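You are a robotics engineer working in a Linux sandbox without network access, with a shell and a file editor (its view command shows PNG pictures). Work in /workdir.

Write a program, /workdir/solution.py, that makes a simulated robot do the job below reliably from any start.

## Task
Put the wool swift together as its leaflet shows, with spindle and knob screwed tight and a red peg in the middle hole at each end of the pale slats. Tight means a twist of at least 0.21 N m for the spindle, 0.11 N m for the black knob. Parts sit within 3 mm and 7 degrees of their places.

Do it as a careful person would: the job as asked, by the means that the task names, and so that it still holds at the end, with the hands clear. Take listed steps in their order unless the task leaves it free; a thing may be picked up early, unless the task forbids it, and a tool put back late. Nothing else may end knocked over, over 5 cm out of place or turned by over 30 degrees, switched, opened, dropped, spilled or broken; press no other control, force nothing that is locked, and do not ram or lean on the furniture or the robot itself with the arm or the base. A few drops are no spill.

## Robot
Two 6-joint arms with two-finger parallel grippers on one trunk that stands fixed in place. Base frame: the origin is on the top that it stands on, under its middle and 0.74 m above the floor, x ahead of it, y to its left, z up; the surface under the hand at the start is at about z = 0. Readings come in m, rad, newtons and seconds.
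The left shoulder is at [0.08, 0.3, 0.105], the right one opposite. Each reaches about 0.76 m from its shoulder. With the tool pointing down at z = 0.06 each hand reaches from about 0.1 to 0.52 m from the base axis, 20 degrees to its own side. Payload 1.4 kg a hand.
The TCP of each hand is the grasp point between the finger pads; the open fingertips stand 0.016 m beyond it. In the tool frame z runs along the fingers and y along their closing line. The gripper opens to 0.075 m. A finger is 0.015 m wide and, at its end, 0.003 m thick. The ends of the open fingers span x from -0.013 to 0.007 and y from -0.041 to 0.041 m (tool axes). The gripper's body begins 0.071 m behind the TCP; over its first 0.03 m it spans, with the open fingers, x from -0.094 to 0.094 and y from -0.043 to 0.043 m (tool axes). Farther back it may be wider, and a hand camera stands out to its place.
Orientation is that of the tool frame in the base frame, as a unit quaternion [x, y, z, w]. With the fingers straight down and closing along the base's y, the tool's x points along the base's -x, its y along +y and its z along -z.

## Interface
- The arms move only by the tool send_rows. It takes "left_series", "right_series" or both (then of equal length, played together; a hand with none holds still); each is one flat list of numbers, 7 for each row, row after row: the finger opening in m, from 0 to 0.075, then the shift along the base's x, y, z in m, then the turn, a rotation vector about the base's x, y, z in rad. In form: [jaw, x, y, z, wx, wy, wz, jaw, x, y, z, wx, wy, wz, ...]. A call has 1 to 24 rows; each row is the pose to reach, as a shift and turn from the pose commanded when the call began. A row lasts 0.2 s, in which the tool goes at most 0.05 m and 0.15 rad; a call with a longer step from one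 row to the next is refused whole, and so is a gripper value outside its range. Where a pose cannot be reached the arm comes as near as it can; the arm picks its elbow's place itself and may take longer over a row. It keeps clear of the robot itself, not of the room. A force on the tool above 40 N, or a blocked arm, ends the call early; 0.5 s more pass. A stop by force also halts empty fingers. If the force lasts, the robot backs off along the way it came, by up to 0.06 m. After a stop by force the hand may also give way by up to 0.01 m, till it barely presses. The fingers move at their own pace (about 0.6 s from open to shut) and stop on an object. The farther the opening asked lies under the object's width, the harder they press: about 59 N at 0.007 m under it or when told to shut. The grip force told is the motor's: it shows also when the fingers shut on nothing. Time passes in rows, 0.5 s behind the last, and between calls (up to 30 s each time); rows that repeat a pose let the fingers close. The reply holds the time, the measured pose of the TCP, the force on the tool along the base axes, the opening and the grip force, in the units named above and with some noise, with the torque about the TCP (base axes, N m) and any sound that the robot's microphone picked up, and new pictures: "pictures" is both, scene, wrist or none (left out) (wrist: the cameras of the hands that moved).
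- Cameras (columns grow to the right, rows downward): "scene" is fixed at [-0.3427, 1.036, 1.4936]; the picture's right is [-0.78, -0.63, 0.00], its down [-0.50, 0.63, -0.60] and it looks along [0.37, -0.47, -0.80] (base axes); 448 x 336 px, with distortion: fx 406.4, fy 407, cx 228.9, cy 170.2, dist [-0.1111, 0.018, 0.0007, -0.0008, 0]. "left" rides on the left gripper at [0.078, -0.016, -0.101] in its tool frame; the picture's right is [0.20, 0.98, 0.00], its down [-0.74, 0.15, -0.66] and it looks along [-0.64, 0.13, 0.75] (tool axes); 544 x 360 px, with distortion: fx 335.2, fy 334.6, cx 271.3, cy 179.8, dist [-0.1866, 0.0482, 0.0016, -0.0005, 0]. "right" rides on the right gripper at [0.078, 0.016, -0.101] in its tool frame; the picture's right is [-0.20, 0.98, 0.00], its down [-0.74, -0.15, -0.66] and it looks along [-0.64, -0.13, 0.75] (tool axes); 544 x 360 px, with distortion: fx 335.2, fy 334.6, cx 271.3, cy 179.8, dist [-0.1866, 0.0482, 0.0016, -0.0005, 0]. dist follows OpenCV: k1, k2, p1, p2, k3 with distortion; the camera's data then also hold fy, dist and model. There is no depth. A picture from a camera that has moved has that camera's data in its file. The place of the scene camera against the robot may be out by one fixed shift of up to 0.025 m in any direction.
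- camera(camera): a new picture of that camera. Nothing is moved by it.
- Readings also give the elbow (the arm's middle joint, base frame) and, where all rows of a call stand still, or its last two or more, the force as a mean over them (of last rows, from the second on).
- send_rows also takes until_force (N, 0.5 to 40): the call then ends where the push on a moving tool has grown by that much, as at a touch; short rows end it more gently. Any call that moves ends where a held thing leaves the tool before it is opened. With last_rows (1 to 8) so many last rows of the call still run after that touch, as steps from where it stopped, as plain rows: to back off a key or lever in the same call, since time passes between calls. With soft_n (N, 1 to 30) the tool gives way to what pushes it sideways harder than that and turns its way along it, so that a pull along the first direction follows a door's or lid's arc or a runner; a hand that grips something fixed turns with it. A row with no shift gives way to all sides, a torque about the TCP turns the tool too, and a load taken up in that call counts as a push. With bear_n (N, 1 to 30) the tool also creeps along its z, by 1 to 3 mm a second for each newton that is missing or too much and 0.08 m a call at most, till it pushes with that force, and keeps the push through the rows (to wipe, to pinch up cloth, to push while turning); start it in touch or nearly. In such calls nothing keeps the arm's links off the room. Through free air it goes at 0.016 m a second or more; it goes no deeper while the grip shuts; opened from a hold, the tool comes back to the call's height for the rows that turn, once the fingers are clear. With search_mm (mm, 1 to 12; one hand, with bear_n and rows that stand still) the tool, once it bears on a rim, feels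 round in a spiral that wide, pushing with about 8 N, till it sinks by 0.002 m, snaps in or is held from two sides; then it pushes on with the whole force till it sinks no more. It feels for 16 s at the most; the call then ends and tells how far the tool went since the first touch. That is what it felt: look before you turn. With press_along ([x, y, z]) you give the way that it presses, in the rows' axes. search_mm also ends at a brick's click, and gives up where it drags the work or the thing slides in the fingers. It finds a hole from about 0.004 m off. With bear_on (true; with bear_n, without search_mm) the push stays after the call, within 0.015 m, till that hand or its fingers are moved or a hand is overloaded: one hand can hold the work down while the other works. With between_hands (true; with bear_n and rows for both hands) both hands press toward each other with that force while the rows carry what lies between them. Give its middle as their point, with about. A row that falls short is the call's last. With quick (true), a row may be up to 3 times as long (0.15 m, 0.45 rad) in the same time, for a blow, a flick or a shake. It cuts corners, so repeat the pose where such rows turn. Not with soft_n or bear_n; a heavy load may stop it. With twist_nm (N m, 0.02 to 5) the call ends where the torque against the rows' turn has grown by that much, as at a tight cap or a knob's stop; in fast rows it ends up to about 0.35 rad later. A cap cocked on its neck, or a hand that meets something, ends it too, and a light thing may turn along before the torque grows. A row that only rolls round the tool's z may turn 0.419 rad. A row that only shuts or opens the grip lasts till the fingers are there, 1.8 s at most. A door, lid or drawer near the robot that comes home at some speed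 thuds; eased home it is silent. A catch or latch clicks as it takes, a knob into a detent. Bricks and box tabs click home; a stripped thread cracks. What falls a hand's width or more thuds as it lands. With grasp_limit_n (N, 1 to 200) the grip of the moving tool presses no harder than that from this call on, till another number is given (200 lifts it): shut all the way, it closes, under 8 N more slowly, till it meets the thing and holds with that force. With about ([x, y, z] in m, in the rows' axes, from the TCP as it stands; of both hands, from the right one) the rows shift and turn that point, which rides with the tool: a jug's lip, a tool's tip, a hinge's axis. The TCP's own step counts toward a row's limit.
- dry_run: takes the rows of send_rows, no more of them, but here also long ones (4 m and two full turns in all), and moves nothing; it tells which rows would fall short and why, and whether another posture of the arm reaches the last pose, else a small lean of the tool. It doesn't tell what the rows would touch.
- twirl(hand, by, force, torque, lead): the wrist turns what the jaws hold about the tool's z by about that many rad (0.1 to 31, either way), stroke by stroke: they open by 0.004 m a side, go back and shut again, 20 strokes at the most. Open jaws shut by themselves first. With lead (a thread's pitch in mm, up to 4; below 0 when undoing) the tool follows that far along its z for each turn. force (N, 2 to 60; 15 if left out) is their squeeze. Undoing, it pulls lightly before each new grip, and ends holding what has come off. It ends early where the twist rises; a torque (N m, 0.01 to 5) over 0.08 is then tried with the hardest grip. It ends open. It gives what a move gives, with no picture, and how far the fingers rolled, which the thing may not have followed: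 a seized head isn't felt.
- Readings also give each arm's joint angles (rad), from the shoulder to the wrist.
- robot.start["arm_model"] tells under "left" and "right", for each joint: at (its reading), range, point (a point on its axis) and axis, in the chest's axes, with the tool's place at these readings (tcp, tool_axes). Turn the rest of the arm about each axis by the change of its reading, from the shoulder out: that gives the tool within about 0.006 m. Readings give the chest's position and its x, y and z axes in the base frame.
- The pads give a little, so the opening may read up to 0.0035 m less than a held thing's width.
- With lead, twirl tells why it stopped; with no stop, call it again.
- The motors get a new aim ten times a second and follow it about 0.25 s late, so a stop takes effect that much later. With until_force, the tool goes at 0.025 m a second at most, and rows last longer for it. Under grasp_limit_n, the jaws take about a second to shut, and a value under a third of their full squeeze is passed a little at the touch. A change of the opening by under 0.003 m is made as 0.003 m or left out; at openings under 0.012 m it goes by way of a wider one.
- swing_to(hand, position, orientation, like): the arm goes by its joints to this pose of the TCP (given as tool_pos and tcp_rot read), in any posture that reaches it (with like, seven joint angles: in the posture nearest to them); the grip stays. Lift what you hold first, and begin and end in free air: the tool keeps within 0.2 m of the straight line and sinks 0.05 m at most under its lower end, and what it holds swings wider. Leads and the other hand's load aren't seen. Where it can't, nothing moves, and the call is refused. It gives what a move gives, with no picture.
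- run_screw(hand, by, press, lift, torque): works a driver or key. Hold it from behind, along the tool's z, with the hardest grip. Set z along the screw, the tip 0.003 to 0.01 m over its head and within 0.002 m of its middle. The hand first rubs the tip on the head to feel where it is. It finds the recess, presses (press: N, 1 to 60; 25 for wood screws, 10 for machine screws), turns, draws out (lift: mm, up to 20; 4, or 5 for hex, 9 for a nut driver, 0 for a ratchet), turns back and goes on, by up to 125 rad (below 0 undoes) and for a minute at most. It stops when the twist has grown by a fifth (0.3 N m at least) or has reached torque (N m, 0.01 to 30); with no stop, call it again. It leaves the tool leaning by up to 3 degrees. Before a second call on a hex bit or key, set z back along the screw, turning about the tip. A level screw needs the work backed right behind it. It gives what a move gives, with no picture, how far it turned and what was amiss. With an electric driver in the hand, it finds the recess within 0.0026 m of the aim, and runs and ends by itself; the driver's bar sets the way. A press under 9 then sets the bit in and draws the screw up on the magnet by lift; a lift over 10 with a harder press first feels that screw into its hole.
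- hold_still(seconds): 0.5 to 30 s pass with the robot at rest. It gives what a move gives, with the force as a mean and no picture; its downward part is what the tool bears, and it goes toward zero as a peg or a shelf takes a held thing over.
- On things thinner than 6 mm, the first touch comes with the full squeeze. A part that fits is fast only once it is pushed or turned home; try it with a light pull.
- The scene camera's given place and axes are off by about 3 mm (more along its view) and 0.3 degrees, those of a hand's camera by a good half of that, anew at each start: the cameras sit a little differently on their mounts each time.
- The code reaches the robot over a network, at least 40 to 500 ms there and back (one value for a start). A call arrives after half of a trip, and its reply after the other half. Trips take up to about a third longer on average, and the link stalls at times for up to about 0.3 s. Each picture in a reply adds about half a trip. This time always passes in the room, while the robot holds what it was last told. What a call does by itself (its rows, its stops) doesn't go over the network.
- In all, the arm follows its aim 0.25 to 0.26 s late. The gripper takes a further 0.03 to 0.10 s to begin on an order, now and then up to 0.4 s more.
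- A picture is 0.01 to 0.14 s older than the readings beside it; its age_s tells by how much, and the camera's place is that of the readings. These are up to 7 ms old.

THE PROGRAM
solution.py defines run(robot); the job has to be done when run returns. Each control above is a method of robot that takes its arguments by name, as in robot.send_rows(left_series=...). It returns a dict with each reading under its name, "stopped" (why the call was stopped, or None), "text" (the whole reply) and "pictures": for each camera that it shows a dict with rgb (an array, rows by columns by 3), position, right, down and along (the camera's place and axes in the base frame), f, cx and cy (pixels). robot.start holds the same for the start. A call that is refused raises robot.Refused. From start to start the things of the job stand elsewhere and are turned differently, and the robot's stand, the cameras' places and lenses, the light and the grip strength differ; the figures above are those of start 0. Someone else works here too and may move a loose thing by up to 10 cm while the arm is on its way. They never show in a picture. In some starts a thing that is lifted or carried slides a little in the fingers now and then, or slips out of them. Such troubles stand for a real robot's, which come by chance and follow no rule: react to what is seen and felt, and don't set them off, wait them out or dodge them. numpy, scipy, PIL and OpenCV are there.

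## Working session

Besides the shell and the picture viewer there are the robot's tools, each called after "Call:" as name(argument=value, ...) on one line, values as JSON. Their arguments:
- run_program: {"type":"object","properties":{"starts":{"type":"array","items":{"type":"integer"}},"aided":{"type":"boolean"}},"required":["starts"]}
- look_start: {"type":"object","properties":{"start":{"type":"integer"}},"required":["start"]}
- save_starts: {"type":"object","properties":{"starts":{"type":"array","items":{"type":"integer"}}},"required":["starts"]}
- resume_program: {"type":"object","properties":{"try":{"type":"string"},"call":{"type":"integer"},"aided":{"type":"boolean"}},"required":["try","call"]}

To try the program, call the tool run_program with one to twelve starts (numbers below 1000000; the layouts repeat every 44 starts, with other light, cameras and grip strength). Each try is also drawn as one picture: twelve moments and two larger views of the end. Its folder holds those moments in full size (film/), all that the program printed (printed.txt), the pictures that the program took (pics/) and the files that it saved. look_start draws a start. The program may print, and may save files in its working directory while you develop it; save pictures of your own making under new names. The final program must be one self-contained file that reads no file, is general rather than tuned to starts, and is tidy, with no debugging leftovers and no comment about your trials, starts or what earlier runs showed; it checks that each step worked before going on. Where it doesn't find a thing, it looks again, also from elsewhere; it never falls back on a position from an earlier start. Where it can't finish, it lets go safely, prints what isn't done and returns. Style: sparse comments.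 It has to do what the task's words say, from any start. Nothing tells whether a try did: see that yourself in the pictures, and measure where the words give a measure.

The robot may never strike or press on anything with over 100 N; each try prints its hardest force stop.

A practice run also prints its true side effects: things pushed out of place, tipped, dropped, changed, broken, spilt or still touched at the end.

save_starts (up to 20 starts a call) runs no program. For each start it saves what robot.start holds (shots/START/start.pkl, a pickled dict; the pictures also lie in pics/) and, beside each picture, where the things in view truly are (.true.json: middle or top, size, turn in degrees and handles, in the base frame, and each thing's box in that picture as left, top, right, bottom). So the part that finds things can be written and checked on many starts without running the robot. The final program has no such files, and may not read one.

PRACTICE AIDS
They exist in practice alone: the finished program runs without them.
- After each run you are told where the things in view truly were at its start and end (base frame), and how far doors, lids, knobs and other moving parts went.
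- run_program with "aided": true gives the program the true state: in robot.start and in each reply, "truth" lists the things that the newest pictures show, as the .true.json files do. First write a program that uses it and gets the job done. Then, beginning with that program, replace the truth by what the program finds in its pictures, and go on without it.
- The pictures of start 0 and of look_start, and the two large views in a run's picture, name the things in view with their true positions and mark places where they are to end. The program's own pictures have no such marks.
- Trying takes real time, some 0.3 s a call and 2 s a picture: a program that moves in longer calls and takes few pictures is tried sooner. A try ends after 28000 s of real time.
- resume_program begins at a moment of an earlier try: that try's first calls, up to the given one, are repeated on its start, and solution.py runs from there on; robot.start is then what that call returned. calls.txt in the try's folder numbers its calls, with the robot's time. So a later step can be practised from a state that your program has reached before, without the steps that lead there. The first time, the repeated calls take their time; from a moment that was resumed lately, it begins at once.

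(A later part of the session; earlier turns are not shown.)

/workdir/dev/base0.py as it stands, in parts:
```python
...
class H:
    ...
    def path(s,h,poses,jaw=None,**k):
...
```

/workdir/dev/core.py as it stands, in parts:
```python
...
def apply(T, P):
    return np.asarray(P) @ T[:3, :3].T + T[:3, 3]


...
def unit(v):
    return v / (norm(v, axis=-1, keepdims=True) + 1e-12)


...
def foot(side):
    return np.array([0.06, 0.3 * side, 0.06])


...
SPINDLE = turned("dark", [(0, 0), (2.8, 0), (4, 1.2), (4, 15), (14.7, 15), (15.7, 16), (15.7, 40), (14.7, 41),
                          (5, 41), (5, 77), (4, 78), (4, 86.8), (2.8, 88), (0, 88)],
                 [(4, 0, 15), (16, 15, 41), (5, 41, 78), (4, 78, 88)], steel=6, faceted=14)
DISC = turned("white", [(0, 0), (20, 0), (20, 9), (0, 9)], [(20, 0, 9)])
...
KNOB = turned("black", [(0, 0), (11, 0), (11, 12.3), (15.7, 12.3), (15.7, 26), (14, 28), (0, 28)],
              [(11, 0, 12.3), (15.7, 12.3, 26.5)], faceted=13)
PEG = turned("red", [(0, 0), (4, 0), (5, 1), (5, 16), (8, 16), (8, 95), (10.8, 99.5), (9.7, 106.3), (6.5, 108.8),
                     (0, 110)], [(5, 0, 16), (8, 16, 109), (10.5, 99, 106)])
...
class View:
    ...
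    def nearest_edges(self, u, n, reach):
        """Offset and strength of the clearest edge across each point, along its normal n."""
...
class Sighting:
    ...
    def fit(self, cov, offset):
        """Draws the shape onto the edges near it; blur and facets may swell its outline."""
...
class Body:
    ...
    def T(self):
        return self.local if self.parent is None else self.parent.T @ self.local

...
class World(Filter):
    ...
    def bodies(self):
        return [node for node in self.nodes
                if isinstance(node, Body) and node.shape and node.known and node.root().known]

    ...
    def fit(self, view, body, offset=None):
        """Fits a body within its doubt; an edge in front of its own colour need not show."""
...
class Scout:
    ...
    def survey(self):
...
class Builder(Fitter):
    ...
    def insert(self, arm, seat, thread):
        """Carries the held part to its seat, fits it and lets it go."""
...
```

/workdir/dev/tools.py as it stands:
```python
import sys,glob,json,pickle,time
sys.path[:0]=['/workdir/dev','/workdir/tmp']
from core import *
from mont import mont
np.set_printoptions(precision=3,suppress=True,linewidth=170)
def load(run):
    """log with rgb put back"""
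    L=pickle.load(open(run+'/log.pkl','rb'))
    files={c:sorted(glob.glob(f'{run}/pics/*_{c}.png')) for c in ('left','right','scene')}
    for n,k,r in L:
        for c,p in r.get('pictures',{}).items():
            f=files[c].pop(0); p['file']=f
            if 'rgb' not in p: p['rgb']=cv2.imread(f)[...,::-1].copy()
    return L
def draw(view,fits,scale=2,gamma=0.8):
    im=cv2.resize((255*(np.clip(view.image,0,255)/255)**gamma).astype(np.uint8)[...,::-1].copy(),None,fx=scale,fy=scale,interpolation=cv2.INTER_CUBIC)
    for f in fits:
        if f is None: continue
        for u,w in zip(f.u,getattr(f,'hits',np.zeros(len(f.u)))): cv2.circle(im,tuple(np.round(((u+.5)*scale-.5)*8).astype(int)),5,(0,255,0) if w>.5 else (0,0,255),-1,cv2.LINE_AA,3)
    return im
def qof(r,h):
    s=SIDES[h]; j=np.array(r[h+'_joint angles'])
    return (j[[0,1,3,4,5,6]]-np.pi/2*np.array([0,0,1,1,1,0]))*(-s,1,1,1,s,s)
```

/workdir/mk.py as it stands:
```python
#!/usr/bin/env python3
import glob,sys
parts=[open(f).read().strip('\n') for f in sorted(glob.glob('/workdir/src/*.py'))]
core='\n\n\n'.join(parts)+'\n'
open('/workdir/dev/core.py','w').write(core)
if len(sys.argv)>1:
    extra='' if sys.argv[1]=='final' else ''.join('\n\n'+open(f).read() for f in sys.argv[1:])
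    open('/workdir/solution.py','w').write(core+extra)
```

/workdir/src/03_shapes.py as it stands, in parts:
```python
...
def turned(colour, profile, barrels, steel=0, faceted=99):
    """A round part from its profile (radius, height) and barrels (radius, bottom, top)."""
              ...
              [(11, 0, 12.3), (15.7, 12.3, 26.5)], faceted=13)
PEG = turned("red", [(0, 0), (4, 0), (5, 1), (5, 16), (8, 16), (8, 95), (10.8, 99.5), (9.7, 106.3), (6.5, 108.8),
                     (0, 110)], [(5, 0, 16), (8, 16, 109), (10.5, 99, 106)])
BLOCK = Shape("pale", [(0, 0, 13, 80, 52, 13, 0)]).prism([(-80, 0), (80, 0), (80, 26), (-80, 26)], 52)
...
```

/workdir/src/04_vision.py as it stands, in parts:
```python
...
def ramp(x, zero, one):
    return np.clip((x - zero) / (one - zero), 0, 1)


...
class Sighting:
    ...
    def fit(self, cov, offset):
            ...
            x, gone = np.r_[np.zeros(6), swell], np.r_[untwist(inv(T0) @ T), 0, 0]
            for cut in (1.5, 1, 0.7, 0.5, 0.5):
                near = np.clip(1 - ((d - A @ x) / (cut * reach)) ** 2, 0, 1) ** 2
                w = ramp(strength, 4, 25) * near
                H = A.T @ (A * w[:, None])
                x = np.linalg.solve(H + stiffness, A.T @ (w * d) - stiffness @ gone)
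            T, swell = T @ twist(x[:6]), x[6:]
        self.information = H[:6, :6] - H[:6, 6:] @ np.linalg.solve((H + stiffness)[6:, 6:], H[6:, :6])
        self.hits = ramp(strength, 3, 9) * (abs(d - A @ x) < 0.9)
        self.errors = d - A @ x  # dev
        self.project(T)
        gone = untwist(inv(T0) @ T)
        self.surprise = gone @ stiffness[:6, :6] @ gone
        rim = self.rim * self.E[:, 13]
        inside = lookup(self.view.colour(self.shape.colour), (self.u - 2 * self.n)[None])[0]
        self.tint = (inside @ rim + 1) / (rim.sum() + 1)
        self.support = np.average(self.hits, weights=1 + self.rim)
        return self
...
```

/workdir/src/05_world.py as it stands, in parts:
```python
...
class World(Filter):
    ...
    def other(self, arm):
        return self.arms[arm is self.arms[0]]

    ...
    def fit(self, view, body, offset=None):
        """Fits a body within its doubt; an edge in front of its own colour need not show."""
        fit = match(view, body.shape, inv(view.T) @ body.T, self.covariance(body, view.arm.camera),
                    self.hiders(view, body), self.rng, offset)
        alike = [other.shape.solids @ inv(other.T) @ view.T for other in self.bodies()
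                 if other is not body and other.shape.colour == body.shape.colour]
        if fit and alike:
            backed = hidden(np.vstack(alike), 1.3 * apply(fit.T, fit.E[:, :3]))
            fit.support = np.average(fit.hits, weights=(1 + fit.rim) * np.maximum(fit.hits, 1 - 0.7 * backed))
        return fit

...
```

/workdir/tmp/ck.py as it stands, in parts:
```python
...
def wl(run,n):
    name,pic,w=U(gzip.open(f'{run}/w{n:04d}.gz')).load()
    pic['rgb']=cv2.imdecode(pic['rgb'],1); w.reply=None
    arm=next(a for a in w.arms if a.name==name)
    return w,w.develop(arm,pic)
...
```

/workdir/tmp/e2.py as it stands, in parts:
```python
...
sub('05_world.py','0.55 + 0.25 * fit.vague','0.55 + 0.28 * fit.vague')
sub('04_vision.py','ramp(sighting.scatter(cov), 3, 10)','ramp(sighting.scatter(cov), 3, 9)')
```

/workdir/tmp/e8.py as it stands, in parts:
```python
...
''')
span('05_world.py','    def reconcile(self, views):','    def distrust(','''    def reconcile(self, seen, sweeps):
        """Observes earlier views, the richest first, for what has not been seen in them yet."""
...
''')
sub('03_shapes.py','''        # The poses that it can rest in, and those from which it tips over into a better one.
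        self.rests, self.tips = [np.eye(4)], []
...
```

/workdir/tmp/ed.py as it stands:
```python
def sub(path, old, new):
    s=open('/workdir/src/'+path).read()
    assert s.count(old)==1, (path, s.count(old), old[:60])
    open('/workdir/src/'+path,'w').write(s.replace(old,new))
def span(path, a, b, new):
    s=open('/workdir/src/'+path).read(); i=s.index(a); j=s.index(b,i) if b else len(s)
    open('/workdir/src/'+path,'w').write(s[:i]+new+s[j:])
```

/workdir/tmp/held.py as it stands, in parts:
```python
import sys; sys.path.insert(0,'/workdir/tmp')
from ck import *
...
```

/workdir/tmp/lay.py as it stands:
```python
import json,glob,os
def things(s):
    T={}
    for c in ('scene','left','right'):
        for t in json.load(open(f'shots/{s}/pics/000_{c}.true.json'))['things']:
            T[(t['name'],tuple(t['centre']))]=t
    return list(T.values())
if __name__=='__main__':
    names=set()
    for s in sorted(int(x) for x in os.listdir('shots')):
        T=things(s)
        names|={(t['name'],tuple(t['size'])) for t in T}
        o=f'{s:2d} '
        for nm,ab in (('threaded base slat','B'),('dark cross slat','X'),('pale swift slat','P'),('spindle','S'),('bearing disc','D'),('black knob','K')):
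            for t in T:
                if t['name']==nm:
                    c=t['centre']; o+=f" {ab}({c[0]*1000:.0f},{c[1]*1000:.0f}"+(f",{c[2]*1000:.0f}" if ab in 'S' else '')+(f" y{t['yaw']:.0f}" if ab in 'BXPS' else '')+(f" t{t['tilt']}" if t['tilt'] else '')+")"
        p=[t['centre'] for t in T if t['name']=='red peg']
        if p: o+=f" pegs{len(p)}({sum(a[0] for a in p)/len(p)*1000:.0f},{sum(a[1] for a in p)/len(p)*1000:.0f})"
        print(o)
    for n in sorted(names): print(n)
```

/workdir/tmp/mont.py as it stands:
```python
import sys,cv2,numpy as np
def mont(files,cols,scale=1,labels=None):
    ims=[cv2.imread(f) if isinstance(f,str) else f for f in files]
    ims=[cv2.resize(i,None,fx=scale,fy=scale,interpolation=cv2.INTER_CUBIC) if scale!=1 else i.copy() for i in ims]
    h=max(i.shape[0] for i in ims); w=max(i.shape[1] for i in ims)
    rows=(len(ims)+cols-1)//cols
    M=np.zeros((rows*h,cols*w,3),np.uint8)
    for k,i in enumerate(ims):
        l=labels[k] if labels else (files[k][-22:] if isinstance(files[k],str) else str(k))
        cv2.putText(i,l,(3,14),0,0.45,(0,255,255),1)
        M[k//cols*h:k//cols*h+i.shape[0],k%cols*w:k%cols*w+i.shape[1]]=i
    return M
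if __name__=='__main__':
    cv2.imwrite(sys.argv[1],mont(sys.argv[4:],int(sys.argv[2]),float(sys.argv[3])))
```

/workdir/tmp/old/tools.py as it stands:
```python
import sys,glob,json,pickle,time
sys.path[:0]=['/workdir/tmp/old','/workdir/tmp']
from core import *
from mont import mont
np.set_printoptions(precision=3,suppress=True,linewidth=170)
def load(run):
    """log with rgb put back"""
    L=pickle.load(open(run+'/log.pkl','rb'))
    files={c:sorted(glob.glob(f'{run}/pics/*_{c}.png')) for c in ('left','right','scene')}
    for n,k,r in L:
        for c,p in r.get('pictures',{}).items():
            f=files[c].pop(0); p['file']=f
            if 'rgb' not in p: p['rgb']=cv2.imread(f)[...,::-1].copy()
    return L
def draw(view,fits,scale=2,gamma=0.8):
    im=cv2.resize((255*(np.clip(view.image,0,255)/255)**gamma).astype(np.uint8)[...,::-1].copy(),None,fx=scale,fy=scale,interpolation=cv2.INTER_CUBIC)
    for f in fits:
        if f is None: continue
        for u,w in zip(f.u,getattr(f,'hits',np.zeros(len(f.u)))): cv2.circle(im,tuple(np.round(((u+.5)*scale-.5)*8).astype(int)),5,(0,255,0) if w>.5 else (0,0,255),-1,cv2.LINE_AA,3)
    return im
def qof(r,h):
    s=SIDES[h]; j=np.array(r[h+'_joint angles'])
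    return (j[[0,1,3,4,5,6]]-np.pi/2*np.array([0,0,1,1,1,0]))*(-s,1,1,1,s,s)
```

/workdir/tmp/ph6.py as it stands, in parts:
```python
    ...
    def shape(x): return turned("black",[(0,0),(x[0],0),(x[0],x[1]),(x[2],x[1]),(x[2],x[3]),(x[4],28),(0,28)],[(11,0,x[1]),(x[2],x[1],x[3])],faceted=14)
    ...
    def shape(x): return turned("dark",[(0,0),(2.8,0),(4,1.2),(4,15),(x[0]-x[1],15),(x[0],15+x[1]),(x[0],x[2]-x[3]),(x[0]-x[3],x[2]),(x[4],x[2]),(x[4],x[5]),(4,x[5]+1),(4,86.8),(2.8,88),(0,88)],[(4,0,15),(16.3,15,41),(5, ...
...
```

```bash
cd /workdir && cat > tmp/e9.py <<'E'
import sys; sys.path.insert(0,'/workdir/tmp')
from ed import *
sub('04_vision.py','''        self.hits = ramp(strength, 3, 9) * (abs(d - A @ x) < 0.9)
''','''        self.hits = ramp(strength, 3, 9) * (abs(d - A @ x) < np.maximum(0.9, 0.11 / apply(T, self.E[:, :3])[:, 2]))
''')
sub('05_world.py','''        """Fits a body within its doubt; an edge in front of its own colour need not show."""''',
'''        """Fits a body within its doubt; an edge in front of its own colour or between fingers need not show."""''')
sub('05_world.py','''                 if other is not body and other.shape.colour == body.shape.colour]
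''','''                 if other is not body and other.shape.colour == body.shape.colour] + [view.hand] * body.held
''')
E
python3 tmp/e9.py; ./mk.py; export OMP_NUM_THREADS=1; (V=1 python3 tmp/held.py 027_start87 027_start47 027_start14 027_start66 > tmp/h1.txt & V=1 python3 tmp/held.py 027_start52 027_start7 027_start29 027_start34 > tmp/h2.txt; wait); cat tmp/h1.txt tmp/h2.txt
```

```text
027_start87 31 ('disc', 'own') ok  82 0.93 0.72 6 0.4 2.2
027_start87 348 ('disc', 'own') ok  83 0.9 0.74 4 0.0 1.6
027_start87 511 ('peg', 'own') ok  82 0.89 0.63 15 0.5 4.2
027_start87 517 ('peg', 'other') ok M 111 0.82 0.73 3 0.2 3.1
027_start87 518 ('peg', 'own') ok M 81 0.86 0.6 2 1.0 2.3
027_start87 523 ('peg', 'other') ok  111 0.92 0.73 1 0.2 1.6
027_start87 524 ('peg', 'own') ok M 79 0.87 0.63 2 1.0 1.5
027_start87 529 ('peg', 'own') REJ  81 0.83 0.61 18 1.0 0.7
027_start87 536 ('peg', 'own') REJ  76 0.55 0.7 22 1.0 0.2
027_start87 539 ('peg', 'other') ok  124 0.84 0.69 1 0.5 4.6
027_start87 540 ('peg', 'own') REJ  66 0.29 0.76 9 1.0 0.4
027_start87 548 ('peg', 'own') REJ  53 0.28 0.6 0 0.8 0.5
027_start87 560 ('peg', 'other') ok  122 0.92 0.69 2 0.5 5.4
027_start87 561 ('peg', 'own') ok M 79 0.88 0.62 6 1.0 3.6
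027_start87 564 ('peg', 'other') ok  116 0.87 0.72 4 0.0 1.5
027_start87 565 ('peg', 'own') ok M 79 0.9 0.61 2 1.0 2.4
027_start87 571 ('peg', 'own') ok  77 0.89 0.58 16 1.0 1.9
027_start87 574 ('peg', 'own') REJ  55 0.49 0.37 2 1.0 0.0
027_start87 582 ('peg', 'own') REJ  55 0.42 0.3 1 1.0 0.2
027_start87 585 ('peg', 'other') ok  114 0.88 0.75 1 0.5 2.2
027_start87 586 ('peg', 'own') REJ  76 0.64 0.66 24 1.0 0.5
027_start87 593 ('peg', 'own') ok M 78 0.87 0.76 3 1.0 3.0
027_start87 596 ('peg', 'other') ok  112 0.89 0.75 1 0.2 2.7
027_start87 597 ('peg', 'own') REJ  77 0.85 0.72 20 1.0 1.4
027_start87 600 ('peg', 'own') ok M 80 0.84 0.65 4 1.0 4.0
027_start87 605 ('peg', 'other') ok  98 0.88 0.88 1 0.2 2.3
027_start87 606 ('peg', 'own') REJ  74 0.87 0.65 20 1.0 0.5
027_start87 613 ('peg', 'own') ok  79 0.84 0.94 17 1.0 2.1
027_start87 617 ('peg', 'other') ok M 113 0.9 0.75 4 0.3 3.6
027_start87 623 ('peg', 'other') ok  113 0.88 0.78 0 0.3 1.5
027_start87 624 ('peg', 'own') ok  80 0.85 0.96 5 0.4 2.1
027_start47 75 ('spindle', 'own') ok  51 0.83 0.9 1 0.1 1.6
027_start47 78 ('spindle', 'own') ok M 52 0.92 0.74 1 0.7 0.7
027_start47 201 ('disc', 'own') ok  83 1.0 0.66 10 0.2 1.6
027_start47 465 ('peg', 'own') ok M 51 0.99 0.86 2 0.9 5.9
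027_start47 530 ('peg', 'own') ok M 77 0.73 0.5 0 0.1 0.2
027_start47 558 ('peg', 'own') REJ M 72 0.78 0.55 1 0.8 0.0
027_start47 689 ('peg', 'own') ok M 70 0.81 0.62 0 0.4 0.6
027_start47 695 ('peg', 'own') ok M 59 0.94 0.76 2 0.9 6.0
027_start47 748 ('peg', 'other') ok  86 0.82 0.83 23 0.0 3.9
027_start47 749 ('peg', 'own') ok  62 0.88 0.57 3 0.0 1.6
027_start47 765 ('peg', 'own') ok M 81 0.84 0.48 1 0.9 3.6
027_start47 813 ('peg', 'other') ok  96 0.97 0.84 4 0.0 2.0
027_start47 822 ('peg', 'own') ok M 65 0.92 0.58 2 0.9 5.2
027_start47 837 ('peg', 'own') REJ  66 0.83 0.75 2 1.0 0.2
027_start47 839 ('peg', 'own') ok  64 0.89 0.84 3 1.0 2.1
027_start47 883 ('peg', 'own') ok M 61 0.93 0.62 1 0.9 4.0
027_start14 507 ('peg', 'own') ok M 63 0.9 0.55 2 1.0 5.5
027_start14 757 ('peg', 'own') ok M 61 0.91 0.73 3 0.9 6.4
027_start14 771 ('peg', 'own') REJ  51 0.76 0.92 0 1.0 0.3
027_start14 774 ('peg', 'own') ok  49 0.94 1.0 1 1.0 1.7
027_start66 115 ('spindle', 'other') ok  77 0.95 0.9 5 0.0 2.0
027_start66 517 ('peg', 'own') ok  51 0.96 0.79 1 0.0 1.6
('disc', 'other') 6 rej 0 M 0 support p10/50 [0.89, 0.92] big 0
('disc', 'own') 42 rej 0 M 0 support p10/50 [0.89, 0.95] big 3
('knob', 'other') 3 rej 0 M 0 support p10/50 [0.89, 0.9] big 0
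('knob', 'own') 17 rej 0 M 0 support p10/50 [0.82, 0.9] big 0
('peg', 'other') 41 rej 0 M 2 support p10/50 [0.83, 0.9] big 12
('peg', 'own') 181 rej 12 M 16 support p10/50 [0.73, 0.79] big 20
('spindle', 'other') 11 rej 0 M 0 support p10/50 [0.93, 0.95] big 1
('spindle', 'own') 23 rej 0 M 1 support p10/50 [0.78, 0.88] big 1
027_start52 133 ('spindle', 'own') ok  44 0.85 0.81 2 0.2 2.4
027_start52 144 ('spindle', 'other') REJ  88 0.42 0.64 1 0.0 0.0
027_start52 149 ('spindle', 'other') REJ  67 0.47 0.83 0 0.0 0.0
027_start52 249 ('disc', 'other') REJ  55 0.79 0.34 2 0.0 0.0
027_start52 362 ('disc', 'other') REJ  63 0.79 0.29 3 0.0 0.0
027_start52 375 ('knob', 'own') ok  49 0.83 0.77 3 0.4 2.1
027_start52 378 ('knob', 'own') ok  47 0.85 0.36 2 1.0 3.6
027_start52 531 ('peg', 'own') ok  70 0.89 0.65 2 1.0 1.6
027_start52 628 ('peg', 'own') ok  62 0.84 0.96 1 1.0 1.6
027_start7 100 ('spindle', 'own') ok  59 0.92 0.77 11 0.0 2.4
027_start7 340 ('disc', 'own') REJ  89 0.8 0.29 1 0.2 0.1
027_start7 534 ('peg', 'own') ok M 64 0.86 0.56 0 0.1 0.8
027_start7 538 ('peg', 'own') ok M 65 0.87 0.56 0 0.1 0.5
027_start29 202 ('disc', 'other') REJ  48 0.78 0.17 2 0.0 0.0
027_start29 211 ('disc', 'other') REJ  49 0.77 0.08 0 0.0 0.0
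027_start29 316 ('knob', 'own') ok  60 0.77 0.92 4 0.5 3.5
027_start29 474 ('peg', 'own') ok M 63 0.89 0.76 1 0.9 4.1
027_start34 115 ('spindle', 'own') ok  51 0.78 0.98 3 0.2 3.1
027_start34 119 ('spindle', 'own') ok  49 0.7 0.79 1 0.0 1.6
027_start34 123 ('spindle', 'other') ok  83 0.94 0.91 2 0.0 2.0
027_start34 469 ('peg', 'own') ok  89 0.85 0.65 7 0.1 2.1
027_start34 475 ('peg', 'other') ok  93 0.91 0.88 4 0.0 1.5
027_start34 500 ('peg', 'own') ok M 86 0.83 0.59 1 1.0 1.3
027_start34 511 ('peg', 'own') ok M 67 0.93 0.57 2 0.9 4.6
027_start34 564 ('peg', 'own') ok M 69 0.86 0.56 1 0.9 3.7
('disc', 'other') 12 rej 4 M 0 support p10/50 [0.78, 0.86] big 0
('disc', 'own') 34 rej 1 M 0 support p10/50 [0.88, 0.94] big 0
('knob', 'other') 2 rej 0 M 0 support p10/50 [0.93, 0.94] big 0
('knob', 'own') 17 rej 0 M 0 support p10/50 [0.76, 0.88] big 3
('peg', 'other') 22 rej 0 M 0 support p10/50 [0.86, 0.93] big 1
('peg', 'own') 70 rej 0 M 6 support p10/50 [0.74, 0.87] big 6
('spindle', 'other') 11 rej 2 M 0 support p10/50 [0.47, 0.85] big 1
('spindle', 'own') 23 rej 0 M 0 support p10/50 [0.78, 0.89] big 4
```

```bash
cd /workdir && cat > tmp/d47.py <<'E'
import sys; sys.path.insert(0,'/workdir/tmp')
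from ck import *
from mont import mont
np.set_printoptions(precision=2,suppress=True,linewidth=200)
ims=[]
for run,n in (('027_start47',461),('027_start47',465),('027_start14',757),('027_start29',474),('027_start87',511),('027_start87',518)):
    w,v=wl('runs/'+run,n)
    b=v.arm.load
    f=w.fit(v,b); print(run,n,f.count,round(f.support,2),round(f.surprise,1),f.hits.mean())
    s=4; c=f.u.mean(0).astype(int); x0,y0=max(c[0]-60,0),max(c[1]-140,0)
    im=cv2.resize((255*(np.clip(v.image,0,255)/255)**0.5).astype(np.uint8)[y0:y0+260,x0:x0+120,::-1].copy(),None,fx=s*.75,fy=s*.75,interpolation=cv2.INTER_CUBIC)
    for u,h in zip(f.u,f.hits): cv2.circle(im,tuple(np.round(((u-(x0,y0)+.5)*s*.75-.5)*8).astype(int)),12,(0,255,0) if h>.5 else (255,0,255),-1,cv2.LINE_AA,3)
    ims.append(cv2.copyMakeBorder(im,0,780-im.shape[0],0,360-im.shape[1],cv2.BORDER_CONSTANT))
cv2.imwrite('tmp/a.png',np.hstack(ims))
E
python3 tmp/d47.py
```

```text
027_start47 461 61 0.74 0.0 0.73507017
027_start47 465 28 0.64 0.8 0.64285713
027_start14 757 48 0.7 0.8 0.699364
027_start29 474 44 0.72 0.2 0.7044634
027_start87 511 84 0.85 4.7 0.7882625
027_start87 518 82 0.8 5.0 0.7804878
```

View /workdir/tmp/a.png

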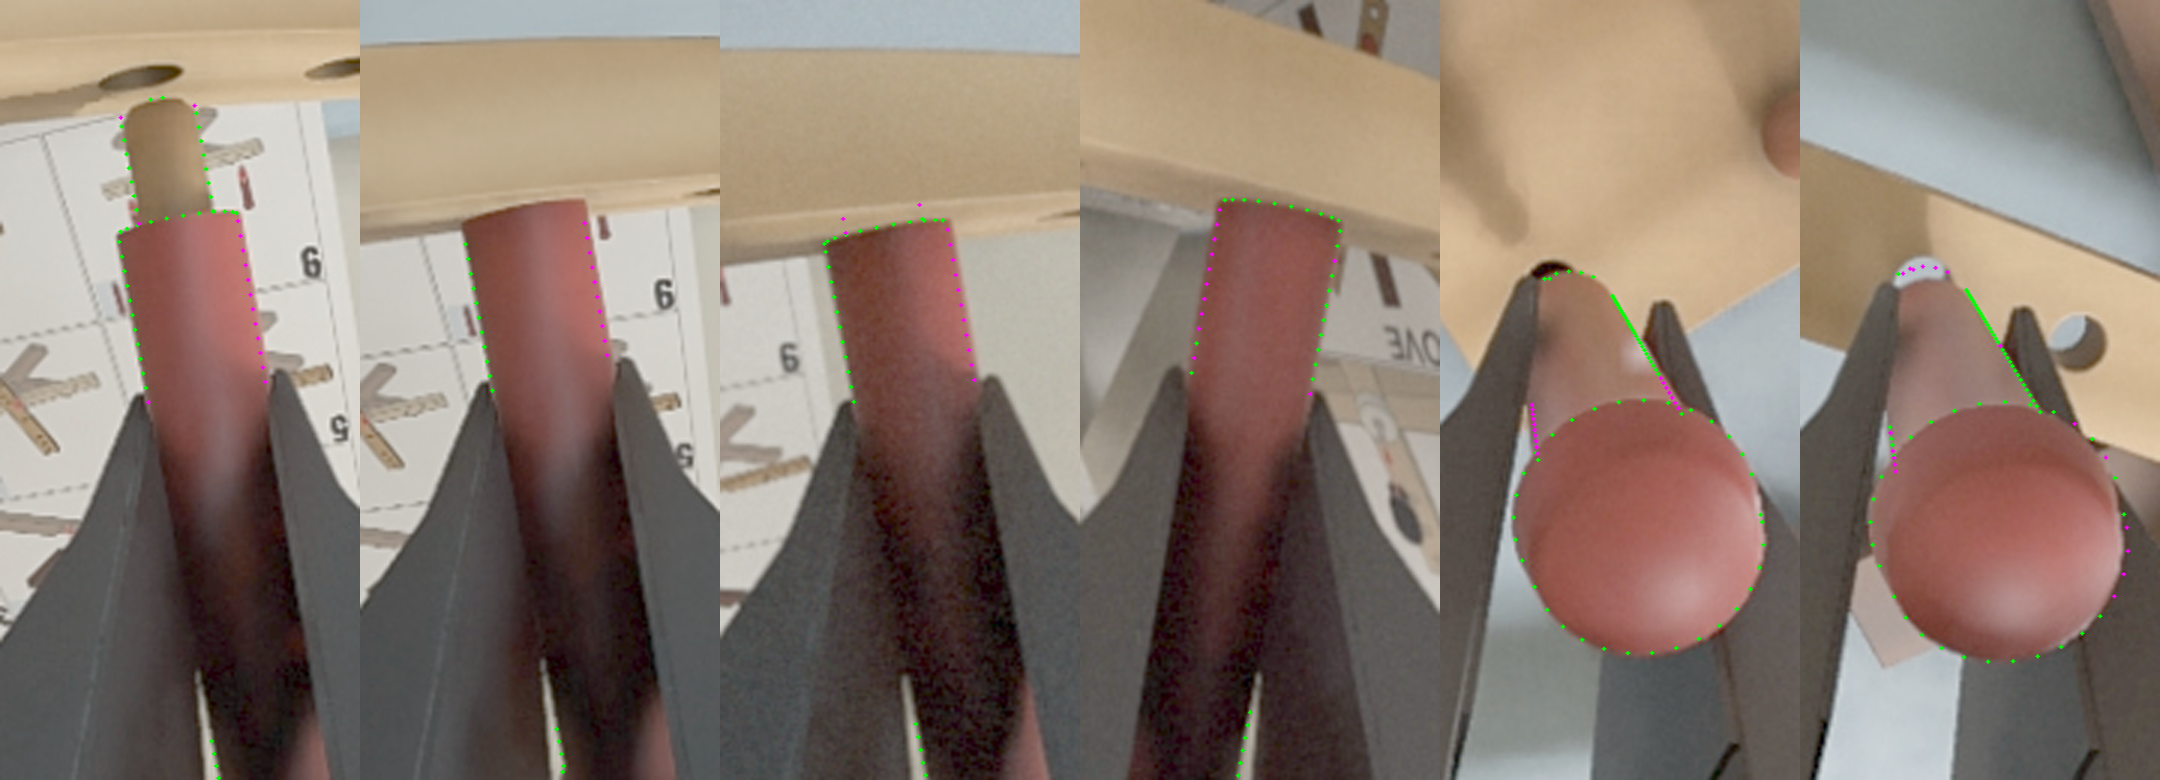

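```bash
cd /workdir && cat > tmp/prof.py <<'E'
import sys; sys.path.insert(0,'/workdir/tmp')
from ck import *
import collections
rows=collections.defaultdict(list)
for run in sys.argv[2:]:
    for f in sorted(glob.glob(f'runs/{run}/w*.gz')):
        n=int(f[-7:-3])
        w,v=wl('runs/'+run,n)
        for b in w.bodies():
            if b.shape not in (PEG,KNOB,SPINDLE,DISC) or norm(b.T[:3,3]-v.T[:3,3])>0.2: continue
            ft=w.fit(v,b)
            if not ft or ft.count<30 or ft.support<0.6: continue
            d,s=v.nearest_edges(ft.u,ft.n,4)
            E=ft.E; out=unit(E[:,:3]*(1,1,0))
            # pixels per metre of radius along the normal
            g=np.einsum('ni,nij,nj->n',ft.n,ft.J[:,:,:3],out)
            gz=np.einsum('ni,ni->n',ft.n,ft.J[:,:,2])
            flank=(abs(E[:,5])>0.05)
            for i in np.flatnonzero(s>10):
                rows[b.name].append((flank[i],E[i,2],np.hypot(*E[i,:2]),d[i],g[i],gz[i],ft.rim[i],n,np.sign(ft.n[i,0])))
pickle.dump({k:np.array(v,float) for k,v in rows.items()},open(sys.argv[1],'wb'))
E
export OMP_NUM_THREADS=1; python3 tmp/prof.py tmp/p1.pkl 027_start87 027_start14 027_start66 027_start34 & python3 tmp/prof.py tmp/p2.pkl 027_start52 027_start7 027_start29 027_start47; wait
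cat > tmp/prof2.py <<'E'
import pickle,numpy as np
a,b=(pickle.load(open(f'tmp/p{i}.pkl','rb')) for i in (1,2))
for k in a:
    R=np.vstack([a[k],b[k]]); print(k)
    F=R[R[:,0]>0]; out=[]
    for z in np.unique(F[:,1].round(4)):
        m=F[(F[:,1].round(4)==z)&(F[:,4]>1200)]
        if len(m)>25:
            e=m[:,3]/m[:,4]*1000; l,r=e[m[:,8]<0],e[m[:,8]>0]
            if len(l)>5 and len(r)>5: out.append(f'z{z*1000:.0f}:r{m[0,2]*1000:.1f}{(np.mean(np.clip(l,-1.5,1.5))+np.mean(np.clip(r,-1.5,1.5)))/2:+.2f}')
    print('  ',' '.join(out))
    G=R[R[:,0]==0]
    for z,r in np.unique(G[:,1:3].round(4),axis=0):
        m=G[(G[:,1].round(4)==z)&(G[:,2].round(4)==r)]
        if len(m)>40:
            A=m[:,4:6]/1000; x=np.linalg.lstsq(A,np.clip(m[:,3],-2.5,2.5),rcond=None)[0]
            print(f'   ring z{z*1000:.1f} r{r*1000:.1f} n{len(m)} dr{x[0]:+.2f} dz{x[1]:+.2f}')
E
python3 tmp/prof2.py
```

```text
disc
   z1:r20.0+0.03 z3:r20.0-0.01 z6:r20.0+0.03 z8:r20.0+0.05
   ring z0.0 r20.0 n5569 dr-0.06 dz+0.11
   ring z9.0 r5.5 n2485 dr-0.05 dz+0.09
   ring z9.0 r20.0 n13260 dr+0.04 dz-0.18
peg
   z2:r5.0-0.50 z4:r5.0-0.17 z6:r5.0-0.16 z8:r5.0-0.19 z9:r5.0-0.17 z11:r5.0-0.18 z13:r5.0-0.18 z15:r5.0-0.16 z17:r8.0+0.20 z19:r8.0+0.20 z21:r8.0+0.20 z23:r8.0+0.22 z25:r8.0+0.22 z27:r8.0+0.23 z29:r8.0+0.24 z31:r8.0+0.25 z33:r8.0+0.25 z35:r8.0+0.25 z37:r8.0+0.22 z39:r8.0+0.30 z41:r8.0+0.24 z43:r8.0+0.32 z45:r8.0+0.39 z47:r8.0+0.23 z49:r8.0+0.24 z51:r8.0+0.26 z52:r8.0+0.28 z54:r8.0+0.32 z56:r8.0+0.31 z58:r8.0+0.37 z60:r8.0+0.39 z62:r8.0+0.41 z64:r8.0+0.39 z66:r8.0+0.34 z68:r8.0+0.36 z70:r8.0+0.34 z72:r8.0+0.33 z74:r8.0+0.31 z76:r8.0+0.28 z78:r8.0+0.29 z80:r8.0+0.28 z82:r8.0+0.26 z84:r8.0+0.24 z86:r8.0+0.22 z88:r8.0+0.24 z90:r8.0+0.23 z92:r8.0+0.23 z94:r8.0+0.36 z96:r8.7+0.46 z98:r10.1+0.32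 z101:r10.6-0.11 z103:r10.2-0.15 z105:r9.9+0.01 z108:r8.1+0.22
   ring z0.0 r4.0 n263 dr+1.15 dz+0.45
   ring z1.0 r5.0 n153 dr-0.20 dz+0.73
   ring z16.0 r8.0 n2164 dr-0.02 dz-0.08
   ring z99.5 r10.8 n1970 dr+0.05 dz+0.15
   ring z106.3 r9.7 n2038 dr-0.02 dz+0.02
spindle
   z2:r4.0-0.27 z4:r4.0-0.30 z6:r4.0-0.33 z8:r4.0-0.23 z10:r4.0-0.23 z12:r4.0-0.21 z14:r4.0-0.07 z17:r15.7+0.08 z19:r15.7+0.11 z21:r15.7+0.10 z23:r15.7+0.12 z25:r15.7+0.07 z27:r15.7+0.09 z29:r15.7+0.05 z31:r15.7+0.06 z33:r15.7+0.04 z35:r15.7+0.05 z37:r15.7+0.05 z39:r15.7+0.06 z42:r5.0-0.09 z44:r5.0-0.05 z46:r5.0-0.02 z48:r5.0+0.05 z50:r5.0+0.02 z52:r5.0+0.03 z54:r5.0-0.00 z56:r5.0-0.13 z58:r5.0-0.15 z60:r5.0-0.12 z62:r5.0-0.11 z64:r5.0-0.10 z66:r5.0-0.08 z68:r5.0-0.07 z70:r5.0-0.07 z72:r5.0-0.06 z74:r5.0-0.05 z76:r5.0-0.07 z79:r4.0-0.02 z81:r4.0-0.13 z84:r4.0-0.13 z86:r4.0-0.14 z87:r3.4+0.18
   ring z1.2 r4.0 n71 dr-0.19 dz+0.26
   ring z15.0 r14.7 n236 dr+0.10 dz-0.02
   ring z16.0 r15.7 n910 dr-0.06 dz-0.43
   ring z40.0 r15.7 n840 dr-0.09 dz+0.22
   ring z41.0 r14.7 n563 dr+0.36 dz-0.01
   ring z77.0 r5.0 n264 dr-0.19 dz-0.20
   ring z86.8 r4.0 n267 dr-0.26 dz-0.22
   ring z88.0 r2.8 n417 dr+0.07 dz-0.00
knob
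   z1:r11.0-0.06 z3:r11.0-0.06 z13:r15.7-0.03 z15:r15.7+0.01 z17:r15.7+0.04 z19:r15.7+0.06 z21:r15.7+0.06 z23:r15.7+0.04 z25:r15.7+0.01 z27:r14.8+0.14
   ring z0.0 r11.0 n1824 dr+0.00 dz-0.03
   ring z12.3 r15.7 n2704 dr-0.13 dz-0.33
   ring z26.0 r15.7 n2975 dr-0.21 dz+0.16
   ring z28.0 r14.0 n1392 dr+0.04 dz-0.06
```

```bash
cd /workdir && python3 - <<'E'
import json,glob
for f in glob.glob('shots/3/*.true.json')+glob.glob('shots/3/*/*.true.json'):
    j=json.load(open(f)); 
    for t in (j if isinstance(j,list) else j.get('things',j)): 
        if 'peg' in str(t): print(str(t)[:260])
    break
E
cat > tmp/e10.py <<'E'
import sys; sys.path.insert(0,'/workdir/tmp')
from ed import *
sub('03_shapes.py','''PEG = turned("red", [(0, 0), (4, 0), (5, 1), (5, 16), (8, 16), (8, 95), (10.8, 99.5), (9.7, 106.3), (6.5, 108.8),
                     (0, 110)], [(5, 0, 16), (8, 16, 109), (10.5, 99, 106)])''','''PEG = turned("red", [(0, 0), (3.3, 0), (4.9, 2.5), (4.9, 16), (8.4, 16), (8.4, 94.5), (10.8, 99.5), (9.7, 106.3),
                     (6.5, 109), (0, 110)], [(5, 0, 16), (8, 16, 109), (10.5, 99, 106)])''')
E
python3 tmp/e10.py; ./mk.py
export OMP_NUM_THREADS=1; sed -i 's/if b.shape not in (PEG,KNOB,SPINDLE,DISC) or/if b.shape is not PEG or/; s/        w,v=wl(.runs\/.+run,n)/        if n<430: continue\n&/' tmp/prof.py; python3 tmp/prof.py tmp/p1.pkl 027_start87 027_start14 027_start66 027_start34 & python3 tmp/prof.py tmp/p2.pkl 027_start52 027_start7 027_start29 027_start47; wait; python3 tmp/prof2.py
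```

```text
{'name': 'red peg', 'centre': [0.411, -0.261, 0.065], 'size': [0.022, 0.022, 0.11], 'yaw': 90.0, 'tilt': 0, 'foot_top_z': [0.01, 0.12], 'box': [287, 94, 295, 108]}
{'name': 'red peg', 'centre': [0.468, -0.262, 0.065], 'size': [0.022, 0.022, 0.11], 'yaw': 88.0, 'tilt': 0, 'foot_top_z': [0.01, 0.12]}
{'name': 'red peg', 'centre': [0.409, -0.321, 0.065], 'size': [0.022, 0.022, 0.11], 'yaw': 88.0, 'tilt': 0, 'foot_top_z': [0.01, 0.12], 'box': [300, 85, 310, 102]}
{'name': 'red peg', 'centre': [0.466, -0.322, 0.065], 'size': [0.022, 0.022, 0.11], 'yaw': 88.0, 'tilt': 0, 'foot_top_z': [0.01, 0.12]}
{'name': 'peg block', 'centre': [0.409, -0.291, 0.013], 'size': [0.104, 0.16, 0.026], 'yaw': -92.0, 'tilt': 0, 'foot_top_z': [0.0, 0.026], 'box': [278, 91, 318, 128]}
peg
   z4:r4.9-0.06 z5:r4.9-0.05 z7:r4.9-0.07 z9:r4.9-0.06 z11:r4.9-0.07 z13:r4.9-0.07 z15:r4.9-0.05 z17:r8.4-0.10 z19:r8.4-0.08 z21:r8.4-0.08 z23:r8.4-0.08 z25:r8.4-0.08 z27:r8.4-0.07 z29:r8.4-0.06 z31:r8.4-0.06 z33:r8.4-0.06 z35:r8.4-0.05 z37:r8.4+0.07 z39:r8.4-0.02 z41:r8.4+0.00 z43:r8.4+0.03 z45:r8.4+0.03 z47:r8.4+0.01 z49:r8.4+0.01 z51:r8.4+0.02 z53:r8.4+0.06 z55:r8.4+0.04 z57:r8.4+0.07 z59:r8.4+0.09 z61:r8.4+0.11 z63:r8.4+0.14 z65:r8.4+0.15 z67:r8.4+0.09 z69:r8.4+0.06 z71:r8.4+0.04 z73:r8.4+0.04 z75:r8.4+0.03 z77:r8.4+0.05 z79:r8.4+0.03 z81:r8.4+0.07 z83:r8.4+0.09 z85:r8.4+0.01 z88:r8.4-0.06 z90:r8.4-0.09 z92:r8.4-0.07 z94:r8.4-0.02 z96:r9.0+0.06 z98:r10.2+0.17 z101:r10.6-0.05 z103:r10.2-0.11 z105:r9.9+0.00 z108:r8.1+0.19
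   ring z2.5 r4.9 n50 dr+0.13 dz+0.29
   ring z16.0 r8.4 n2085 dr-0.09 dz+0.00
   ring z99.5 r10.8 n1957 dr+0.06 dz+0.10
   ring z106.3 r9.7 n1959 dr-0.05 dz+0.12
   ring z109.0 r6.5 n43 dr+1.14 dz-0.65
```

```bash
cd /workdir && export OMP_NUM_THREADS=1; (V=1 python3 tmp/held.py 027_start87 027_start47 027_start14 027_start66 > tmp/h1.txt & V=1 python3 tmp/held.py 027_start52 027_start7 027_start29 027_start34 > tmp/h2.txt; wait); cat tmp/h1.txt tmp/h2.txt | grep "peg" | grep -v "start87 [56]"
```

```text
027_start87 723 ('peg', 'own') ok M 58 0.87 0.5 1 1.0 0.9
027_start47 468 ('peg', 'own') ok  53 1.0 0.63 1 0.0 2.1
027_start47 573 ('peg', 'own') ok  53 0.96 0.43 1 0.0 1.7
027_start47 698 ('peg', 'own') ok  50 0.95 0.64 1 0.0 1.7
027_start47 703 ('peg', 'own') ok  55 0.95 0.6 2 0.0 1.7
027_start47 748 ('peg', 'other') ok M 84 0.95 0.87 6 0.2 7.6
027_start47 749 ('peg', 'own') ok  54 0.93 0.6 4 0.0 1.5
027_start47 813 ('peg', 'other') ok  97 0.94 0.87 4 0.0 1.9
027_start47 837 ('peg', 'own') REJ  65 0.8 0.78 0 1.0 0.4
027_start14 510 ('peg', 'own') ok  57 0.96 0.48 1 0.0 2.0
027_start14 516 ('peg', 'own') ok  56 0.93 0.47 2 0.0 1.7
027_start14 771 ('peg', 'own') REJ  51 0.74 0.92 0 1.0 0.3
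('peg', 'other') 41 rej 0 M 2 support p10/50 [0.88, 0.94] big 14
('peg', 'own') 181 rej 10 M 3 support p10/50 [0.88, 0.94] big 14
027_start52 563 ('peg', 'own') ok  60 0.98 0.57 1 0.1 1.6
027_start7 533 ('peg', 'other') ok  91 0.96 0.83 1 0.0 1.5
027_start7 598 ('peg', 'own') ok M 55 0.68 0.73 0 0.3 0.5
027_start7 603 ('peg', 'own') ok M 56 0.84 0.96 1 0.0 0.7
027_start29 497 ('peg', 'own') ok M 56 0.85 0.88 1 0.1 0.6
027_start34 475 ('peg', 'other') ok  100 0.92 0.85 4 0.0 1.7
('peg', 'other') 22 rej 0 M 0 support p10/50 [0.88, 0.95] big 2
('peg', 'own') 70 rej 0 M 3 support p10/50 [0.85, 0.94] big 1
```

```bash
cd /workdir && cat tmp/sv.py; grep -ah ' flip ' runs/027_start{7,14,29,34,47,52,66,87,17}/dbg.txt | sed 's/.*flip //' | tr -d '[]' | awk '{print $(NF-1)-$NF, $0}' | sort -n | head -8; V=1 python3 tmp/sv.py runs/027_start66 | tail -30
```

```text
# replay of the survey on logged runs:  sv.py RUN...
import sys; sys.path.insert(0,'/workdir/dev')
from tools import *
import os
class Replay:
    Refused=Over
    def __init__(s,run):
        L=pickle.load(open(run+'/log.pkl','rb'))[:24]
        files={c:sorted(glob.glob(f'{run}/pics/*_{c}.png')) for c in ('left','right','scene')}
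        for n,k,r in L:
            for c,p in r.get('pictures',{}).items(): p['rgb']=cv2.imread(files[c].pop(0))[...,::-1].copy()
        s.start=L[0][2]; s.L=L[1:22]
    def __getattr__(s,name):
        def call(**k):
            if not s.L: raise Trouble('log over')
            n,_,r=s.L.pop(0); assert n==name,(n,name); return r
        return call
from lay import things
def truth(run):
    s=int(run.split('start')[1])%44
    return things(s if s!=23 else 67)
V=os.environ.get('V')
def survey(run):
    job=Builder(Replay(run)); w=job.world
    job.locate=lambda b:None
    obs=World.observe
    log=[]
    def observe(self,view,*a,**k):
        seen=obs(self,view,*a,**k); log.append(view)
        if V: print(view.arm.name[0],' '.join(f"{'' if b in seen else '!'}{b.name[:3]}:{f.count},{f.support:.2f},{f.surprise:.0f}" for b,f in view.fits.items() if f))
        return seen
    World.observe=observe
    try: job.survey()
    finally: World.observe=obs
    return job,log
if __name__=='__main__':
    for run in sys.argv[1:]:
        t0=time.time(); job,log=survey(run); w=job.world; T=truth(run); out=[]
        for b in w.nodes:
            if isinstance(b,Body) and b.shape and b.shape not in (PEG,LEAFLET):
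                if not b.known: out.append(b.name[:3]+':MISSING'); continue
                p=b.shape.middle(b.T) if b.shape is not SPINDLE else apply(b.T,Z*0.044)
                key={'bas':'threaded','cro':'dark cross','low':'pale','upp':'pale','spi':'spindle','kno':'knob','dis':'disc','blo':'block'}[b.name[:3]]
                d=min([norm(np.array(o['centre'][:2])-p[:2]) for o in T if key in o['name'] and (key!='pale' or (o['tilt']>90)==(b is w.upper))],default=np.nan)
                out.append(f'{b.name[:3]}:{d*1000:.0f}')
        chi=[round(float(norm(a.errors[:36]/np.maximum(a.SPREAD[:36],1e-6))),1) for a in w.arms]
        # residual check: how well everything fits afterwards
        last=w.reply; bad=tot=0
        for view in dict.fromkeys(log):
            w.recall(*view.moment); w.situate(view)
            for b in w.bodies():
                if b.shape is not LEAFLET and view.shows(apply(inv(view.T)@b.T,b.shape.balls[:,:3])).any():
                    f=w.fit(view,b)
                    if f and f.count>60: tot+=1; bad+=f.support<0.7
        print(run[5:],' '.join(out),'chi',chi,f'bad {bad}/{tot}',f'{time.time()-t0:.0f}s',flush=True)
-0.01 base slat 0.81 0.82
0.05 base slat 0.86 0.81
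0.07 lower pale slat 0.98 0.91
0.08 lower pale slat 0.98 0.9 
0.09 lower pale slat 1.   0.91
0.09 lower pale slat 1.   0.91
0.09 lower pale slat 1.   0.91
0.1 base slat 0.98 0.88
r 
l 
r 
l 
r 
l 
l 
r 
l 
l 
r 
r 
r 
l 
r 
l 
r 
l upp:394,0.88,0 low:375,1.00,0 cro:268,0.94,0
l low:397,0.86,0 upp:360,1.00,1 cro:128,0.99,0 lea:51,1.00,2
r cro:355,0.97,0 low:331,0.98,0 upp:251,0.98,0 bas:144,1.00,0 lea:47,1.00,4
l blo:261,0.99,0 bas:261,0.95,1 peg:113,1.00,1 peg:111,0.97,0 peg:109,1.00,0 peg:98,1.00,0 lea:45,1.00,1
l low:242,0.78,1 cro:227,1.00,3 upp:197,0.98,0 bas:88,0.99,0 lea:37,1.00,1
r bas:215,0.92,0 blo:141,0.93,0 peg:98,0.99,0 peg:85,1.00,0 peg:115,0.98,0 peg:112,0.77,0
l bas:272,0.90,0 cro:121,0.76,2 lea:76,1.00,0
r bas:258,0.93,0 peg:102,0.93,0 peg:69,1.00,1 blo:81,0.89,0 lea:67,1.00,1
r blo:190,0.91,0 peg:101,0.99,0 peg:73,0.86,0 lea:41,1.00,5 peg:35,0.94,0
l low:254,0.97,1 upp:205,0.95,1
r blo:127,0.97,0 bas:18,0.74,0
r 
027_start66 bas:3 cro:3 low:4 upp:3 spi:4 kno:3 dis:3 dis:MISSING blo:nan chi [9.0, 5.6] bad 0/46 19s
```

```bash
cd /workdir && cat > tmp/reach.py <<'E'
import sys; sys.path.insert(0,'/workdir/dev')
from tools import *
from lay import things
import collections
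D=collections.defaultdict(list); names=collections.Counter()
for s in range(44):
    for o in things(s if s!=23 else 67):
        c=np.array(o['centre'][:2]); d=min(norm(c-foot(k)[:2]) for k in (1,-1))
        D[o['name']].append((d,*c))
for k,v in D.items():
    v=np.array(v); print(f'{k:28s} n{len(v):3d} d {v[:,0].min():.2f}-{v[:,0].max():.2f} x {v[:,1].min():.2f} {v[:,1].max():.2f} y {v[:,2].min():.2f} {v[:,2].max():.2f}')
E
python3 tmp/reach.py; cat > tmp/ph.py <<'E'
import sys; sys.path.insert(0,'/workdir/tmp')
import sv
from sv import *
of=core.find if 'core' in globals() else None
import core
of=core.find
def find(world,bodies,views,*a,**k):
    of(world,bodies,views,*a,**k)
    if bodies[0].shape in (DISC,KNOB,SPINDLE): print('  ',bodies[0].name,[(round(v[0],1),(v[1][:3,3]*1000).round().astype(int).tolist()) for v in world.verdicts])
core.find=find
for run in sys.argv[1:]:
    print(run); survey(run)
E
export OMP_NUM_THREADS=1; python3 tmp/ph.py runs/027_start{66,17,7,14,29,34} > tmp/h1.txt & python3 tmp/ph.py runs/027_start{18,39,52,47,87} runs/025_start22 > tmp/h2.txt; wait; cat tmp/h1.txt tmp/h2.txt
```

```text
threaded base slat           n 44 d 0.22-0.45 x 0.23 0.43 y -0.24 0.31
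dark cross slat              n 44 d 0.20-0.44 x 0.25 0.48 y -0.04 0.52
pale swift slat              n 88 d 0.24-0.54 x 0.17 0.53 y 0.12 0.68
red peg                      n175 d 0.24-0.52 x 0.23 0.54 y -0.53 0.03
bearing disc                 n 82 d 0.13-0.59 x 0.07 0.63 y -0.45 0.33
spindle                      n 43 d 0.15-0.36 x 0.13 0.38 y -0.48 0.03
black knob                   n 43 d 0.10-0.42 x 0.02 0.40 y -0.55 -0.04
orange cotton reel           n 41 d 0.22-0.53 x 0.28 0.38 y -0.72 -0.27
green cotton reel            n 37 d 0.21-0.58 x 0.27 0.37 y -0.80 -0.34
yellow cotton reel           n 32 d 0.15-0.48 x 0.19 0.29 y -0.72 -0.28
turned column                n 30 d 0.31-0.51 x 0.36 0.46 y -0.62 -0.37
red cotton reel              n  9 d 0.24-0.55 x 0.28 0.28 y -0.80 -0.40
blue cotton reel             n  1 d 0.44-0.44 x 0.28 0.28 y -0.68 -0.68
peg block                    n 21 d 0.25-0.42 x 0.30 0.46 y -0.38 -0.13
wool swift leaflet           n 11 d 0.40-0.65 x 0.44 0.64 y -0.13 0.25
purple cotton reel           n  1 d 0.31-0.31 x 0.32 0.32 y -0.47 -0.47
red tape gun                 n  1 d 0.46-0.46 x 0.30 0.30 y 0.69 0.69
runs/027_start66
   spindle [(np.float64(4.8), [282, -309, 16])]
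   disc [(np.float64(11.0), [201, -46, 0])]
   knob [(np.float64(6.1), [179, -375, 0])]
runs/027_start17
   spindle [(np.float64(8.7), [257, -296, 16])]
   disc [(np.float64(7.1), [294, -225, 0]), (np.float64(5.1), [400, -251, 0])]
   knob []
runs/027_start7
   spindle [(np.float64(2.4), [286, -142, 16])]
   disc [(np.float64(8.5), [451, 69, 0]), (np.float64(8.1), [318, -272, 0])]
   knob [(np.float64(6.4), [158, -224, 0])]
runs/027_start14
   spindle [(np.float64(5.4), [261, -309, 16])]
   disc [(np.float64(8.2), [241, -422, 0]), (np.float64(6.1), [340, 91, 0])]
   knob [(np.float64(9.1), [170, -299, 0])]
runs/027_start29
   spindle [(np.float64(8.9), [132, -211, 16])]
   disc [(np.float64(7.7), [64, 96, 0]), (np.float64(6.1), [202, 115, 0])]
   knob [(np.float64(4.0), [22, -172, 0])]
runs/027_start34
   spindle [(np.float64(1.4), [313, -182, 16])]
   disc [(np.float64(11.7), [245, -228, 0]), (np.float64(9.8), [547, -247, 0])]
   knob [(np.float64(5.1), [133, -191, 0])]
runs/027_start18
   spindle [(np.float64(5.2), [177, -94, 16])]
   disc [(np.float64(9.9), [203, 103, 0]), (np.float64(8.6), [426, 20, 0])]
   knob [(np.float64(6.3), [188, -304, 0])]
runs/027_start39
   spindle [(np.float64(16.3), [341, 512, 0]), (np.float64(16.1), [341, 511, 0]), (np.float64(15.5), [341, 512, 0]), (np.float64(15.5), [479, 636, 0]), (np.float64(15.3), [479, 636, 0]), (np.float64(15.1), [341, 511, 0]), (np.float64(12.2), [479, 636, 0]), (np.float64(11.8), [479, 636, 0])]
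   disc [(np.float64(7.6), [420, -208, 0]), (np.float64(5.5), [74, -94, 0])]
   knob [(np.float64(9.2), [200, -40, 0])]
runs/027_start52
   spindle [(np.float64(1.8), [262, -116, 16])]
   disc [(np.float64(7.5), [204, -51, 0]), (np.float64(7.5), [355, 124, 0])]
   knob [(np.float64(8.7), [162, -288, 0])]
runs/027_start47
   spindle [(np.float64(9.3), [297, -238, 16])]
   disc [(np.float64(10.9), [499, -132, 0]), (np.float64(5.1), [352, -455, 0])]
   knob [(np.float64(8.3), [215, -308, 0])]
runs/027_start87
   spindle [(np.float64(8.9), [150, -11, 16])]
   disc [(np.float64(11.9), [316, 13, 0]), (np.float64(10.1), [115, 178, 0])]
   knob [(np.float64(8.5), [181, -232, 0])]
runs/025_start22
   spindle [(np.float64(8.9), [282, -309, 16])]
   disc [(np.float64(11.3), [202, -46, 0])]
   knob [(np.float64(7.4), [180, -376, 0])]
```

```bash
cd /workdir && export OMP_NUM_THREADS=1; mv src src_new && cp -r bak/src05 src && ./mk.py && python3 tmp/ph.py runs/027_start66 runs/027_start17; rm -r src && mv src_new src && ./mk.py
```

```text
runs/027_start66
   spindle [(np.float64(4.9), [282, -309, 16])]
   disc [(np.float64(11.0), [201, -46, 0]), (np.float64(1.0), [716, 818, 0])]
   knob [(np.float64(6.0), [179, -375, 0])]
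runs/027_start17
   spindle [(np.float64(8.6), [257, -296, 16])]
   disc [(np.float64(7.0), [294, -225, 0]), (np.float64(5.0), [400, -251, 0])]
   knob []
```

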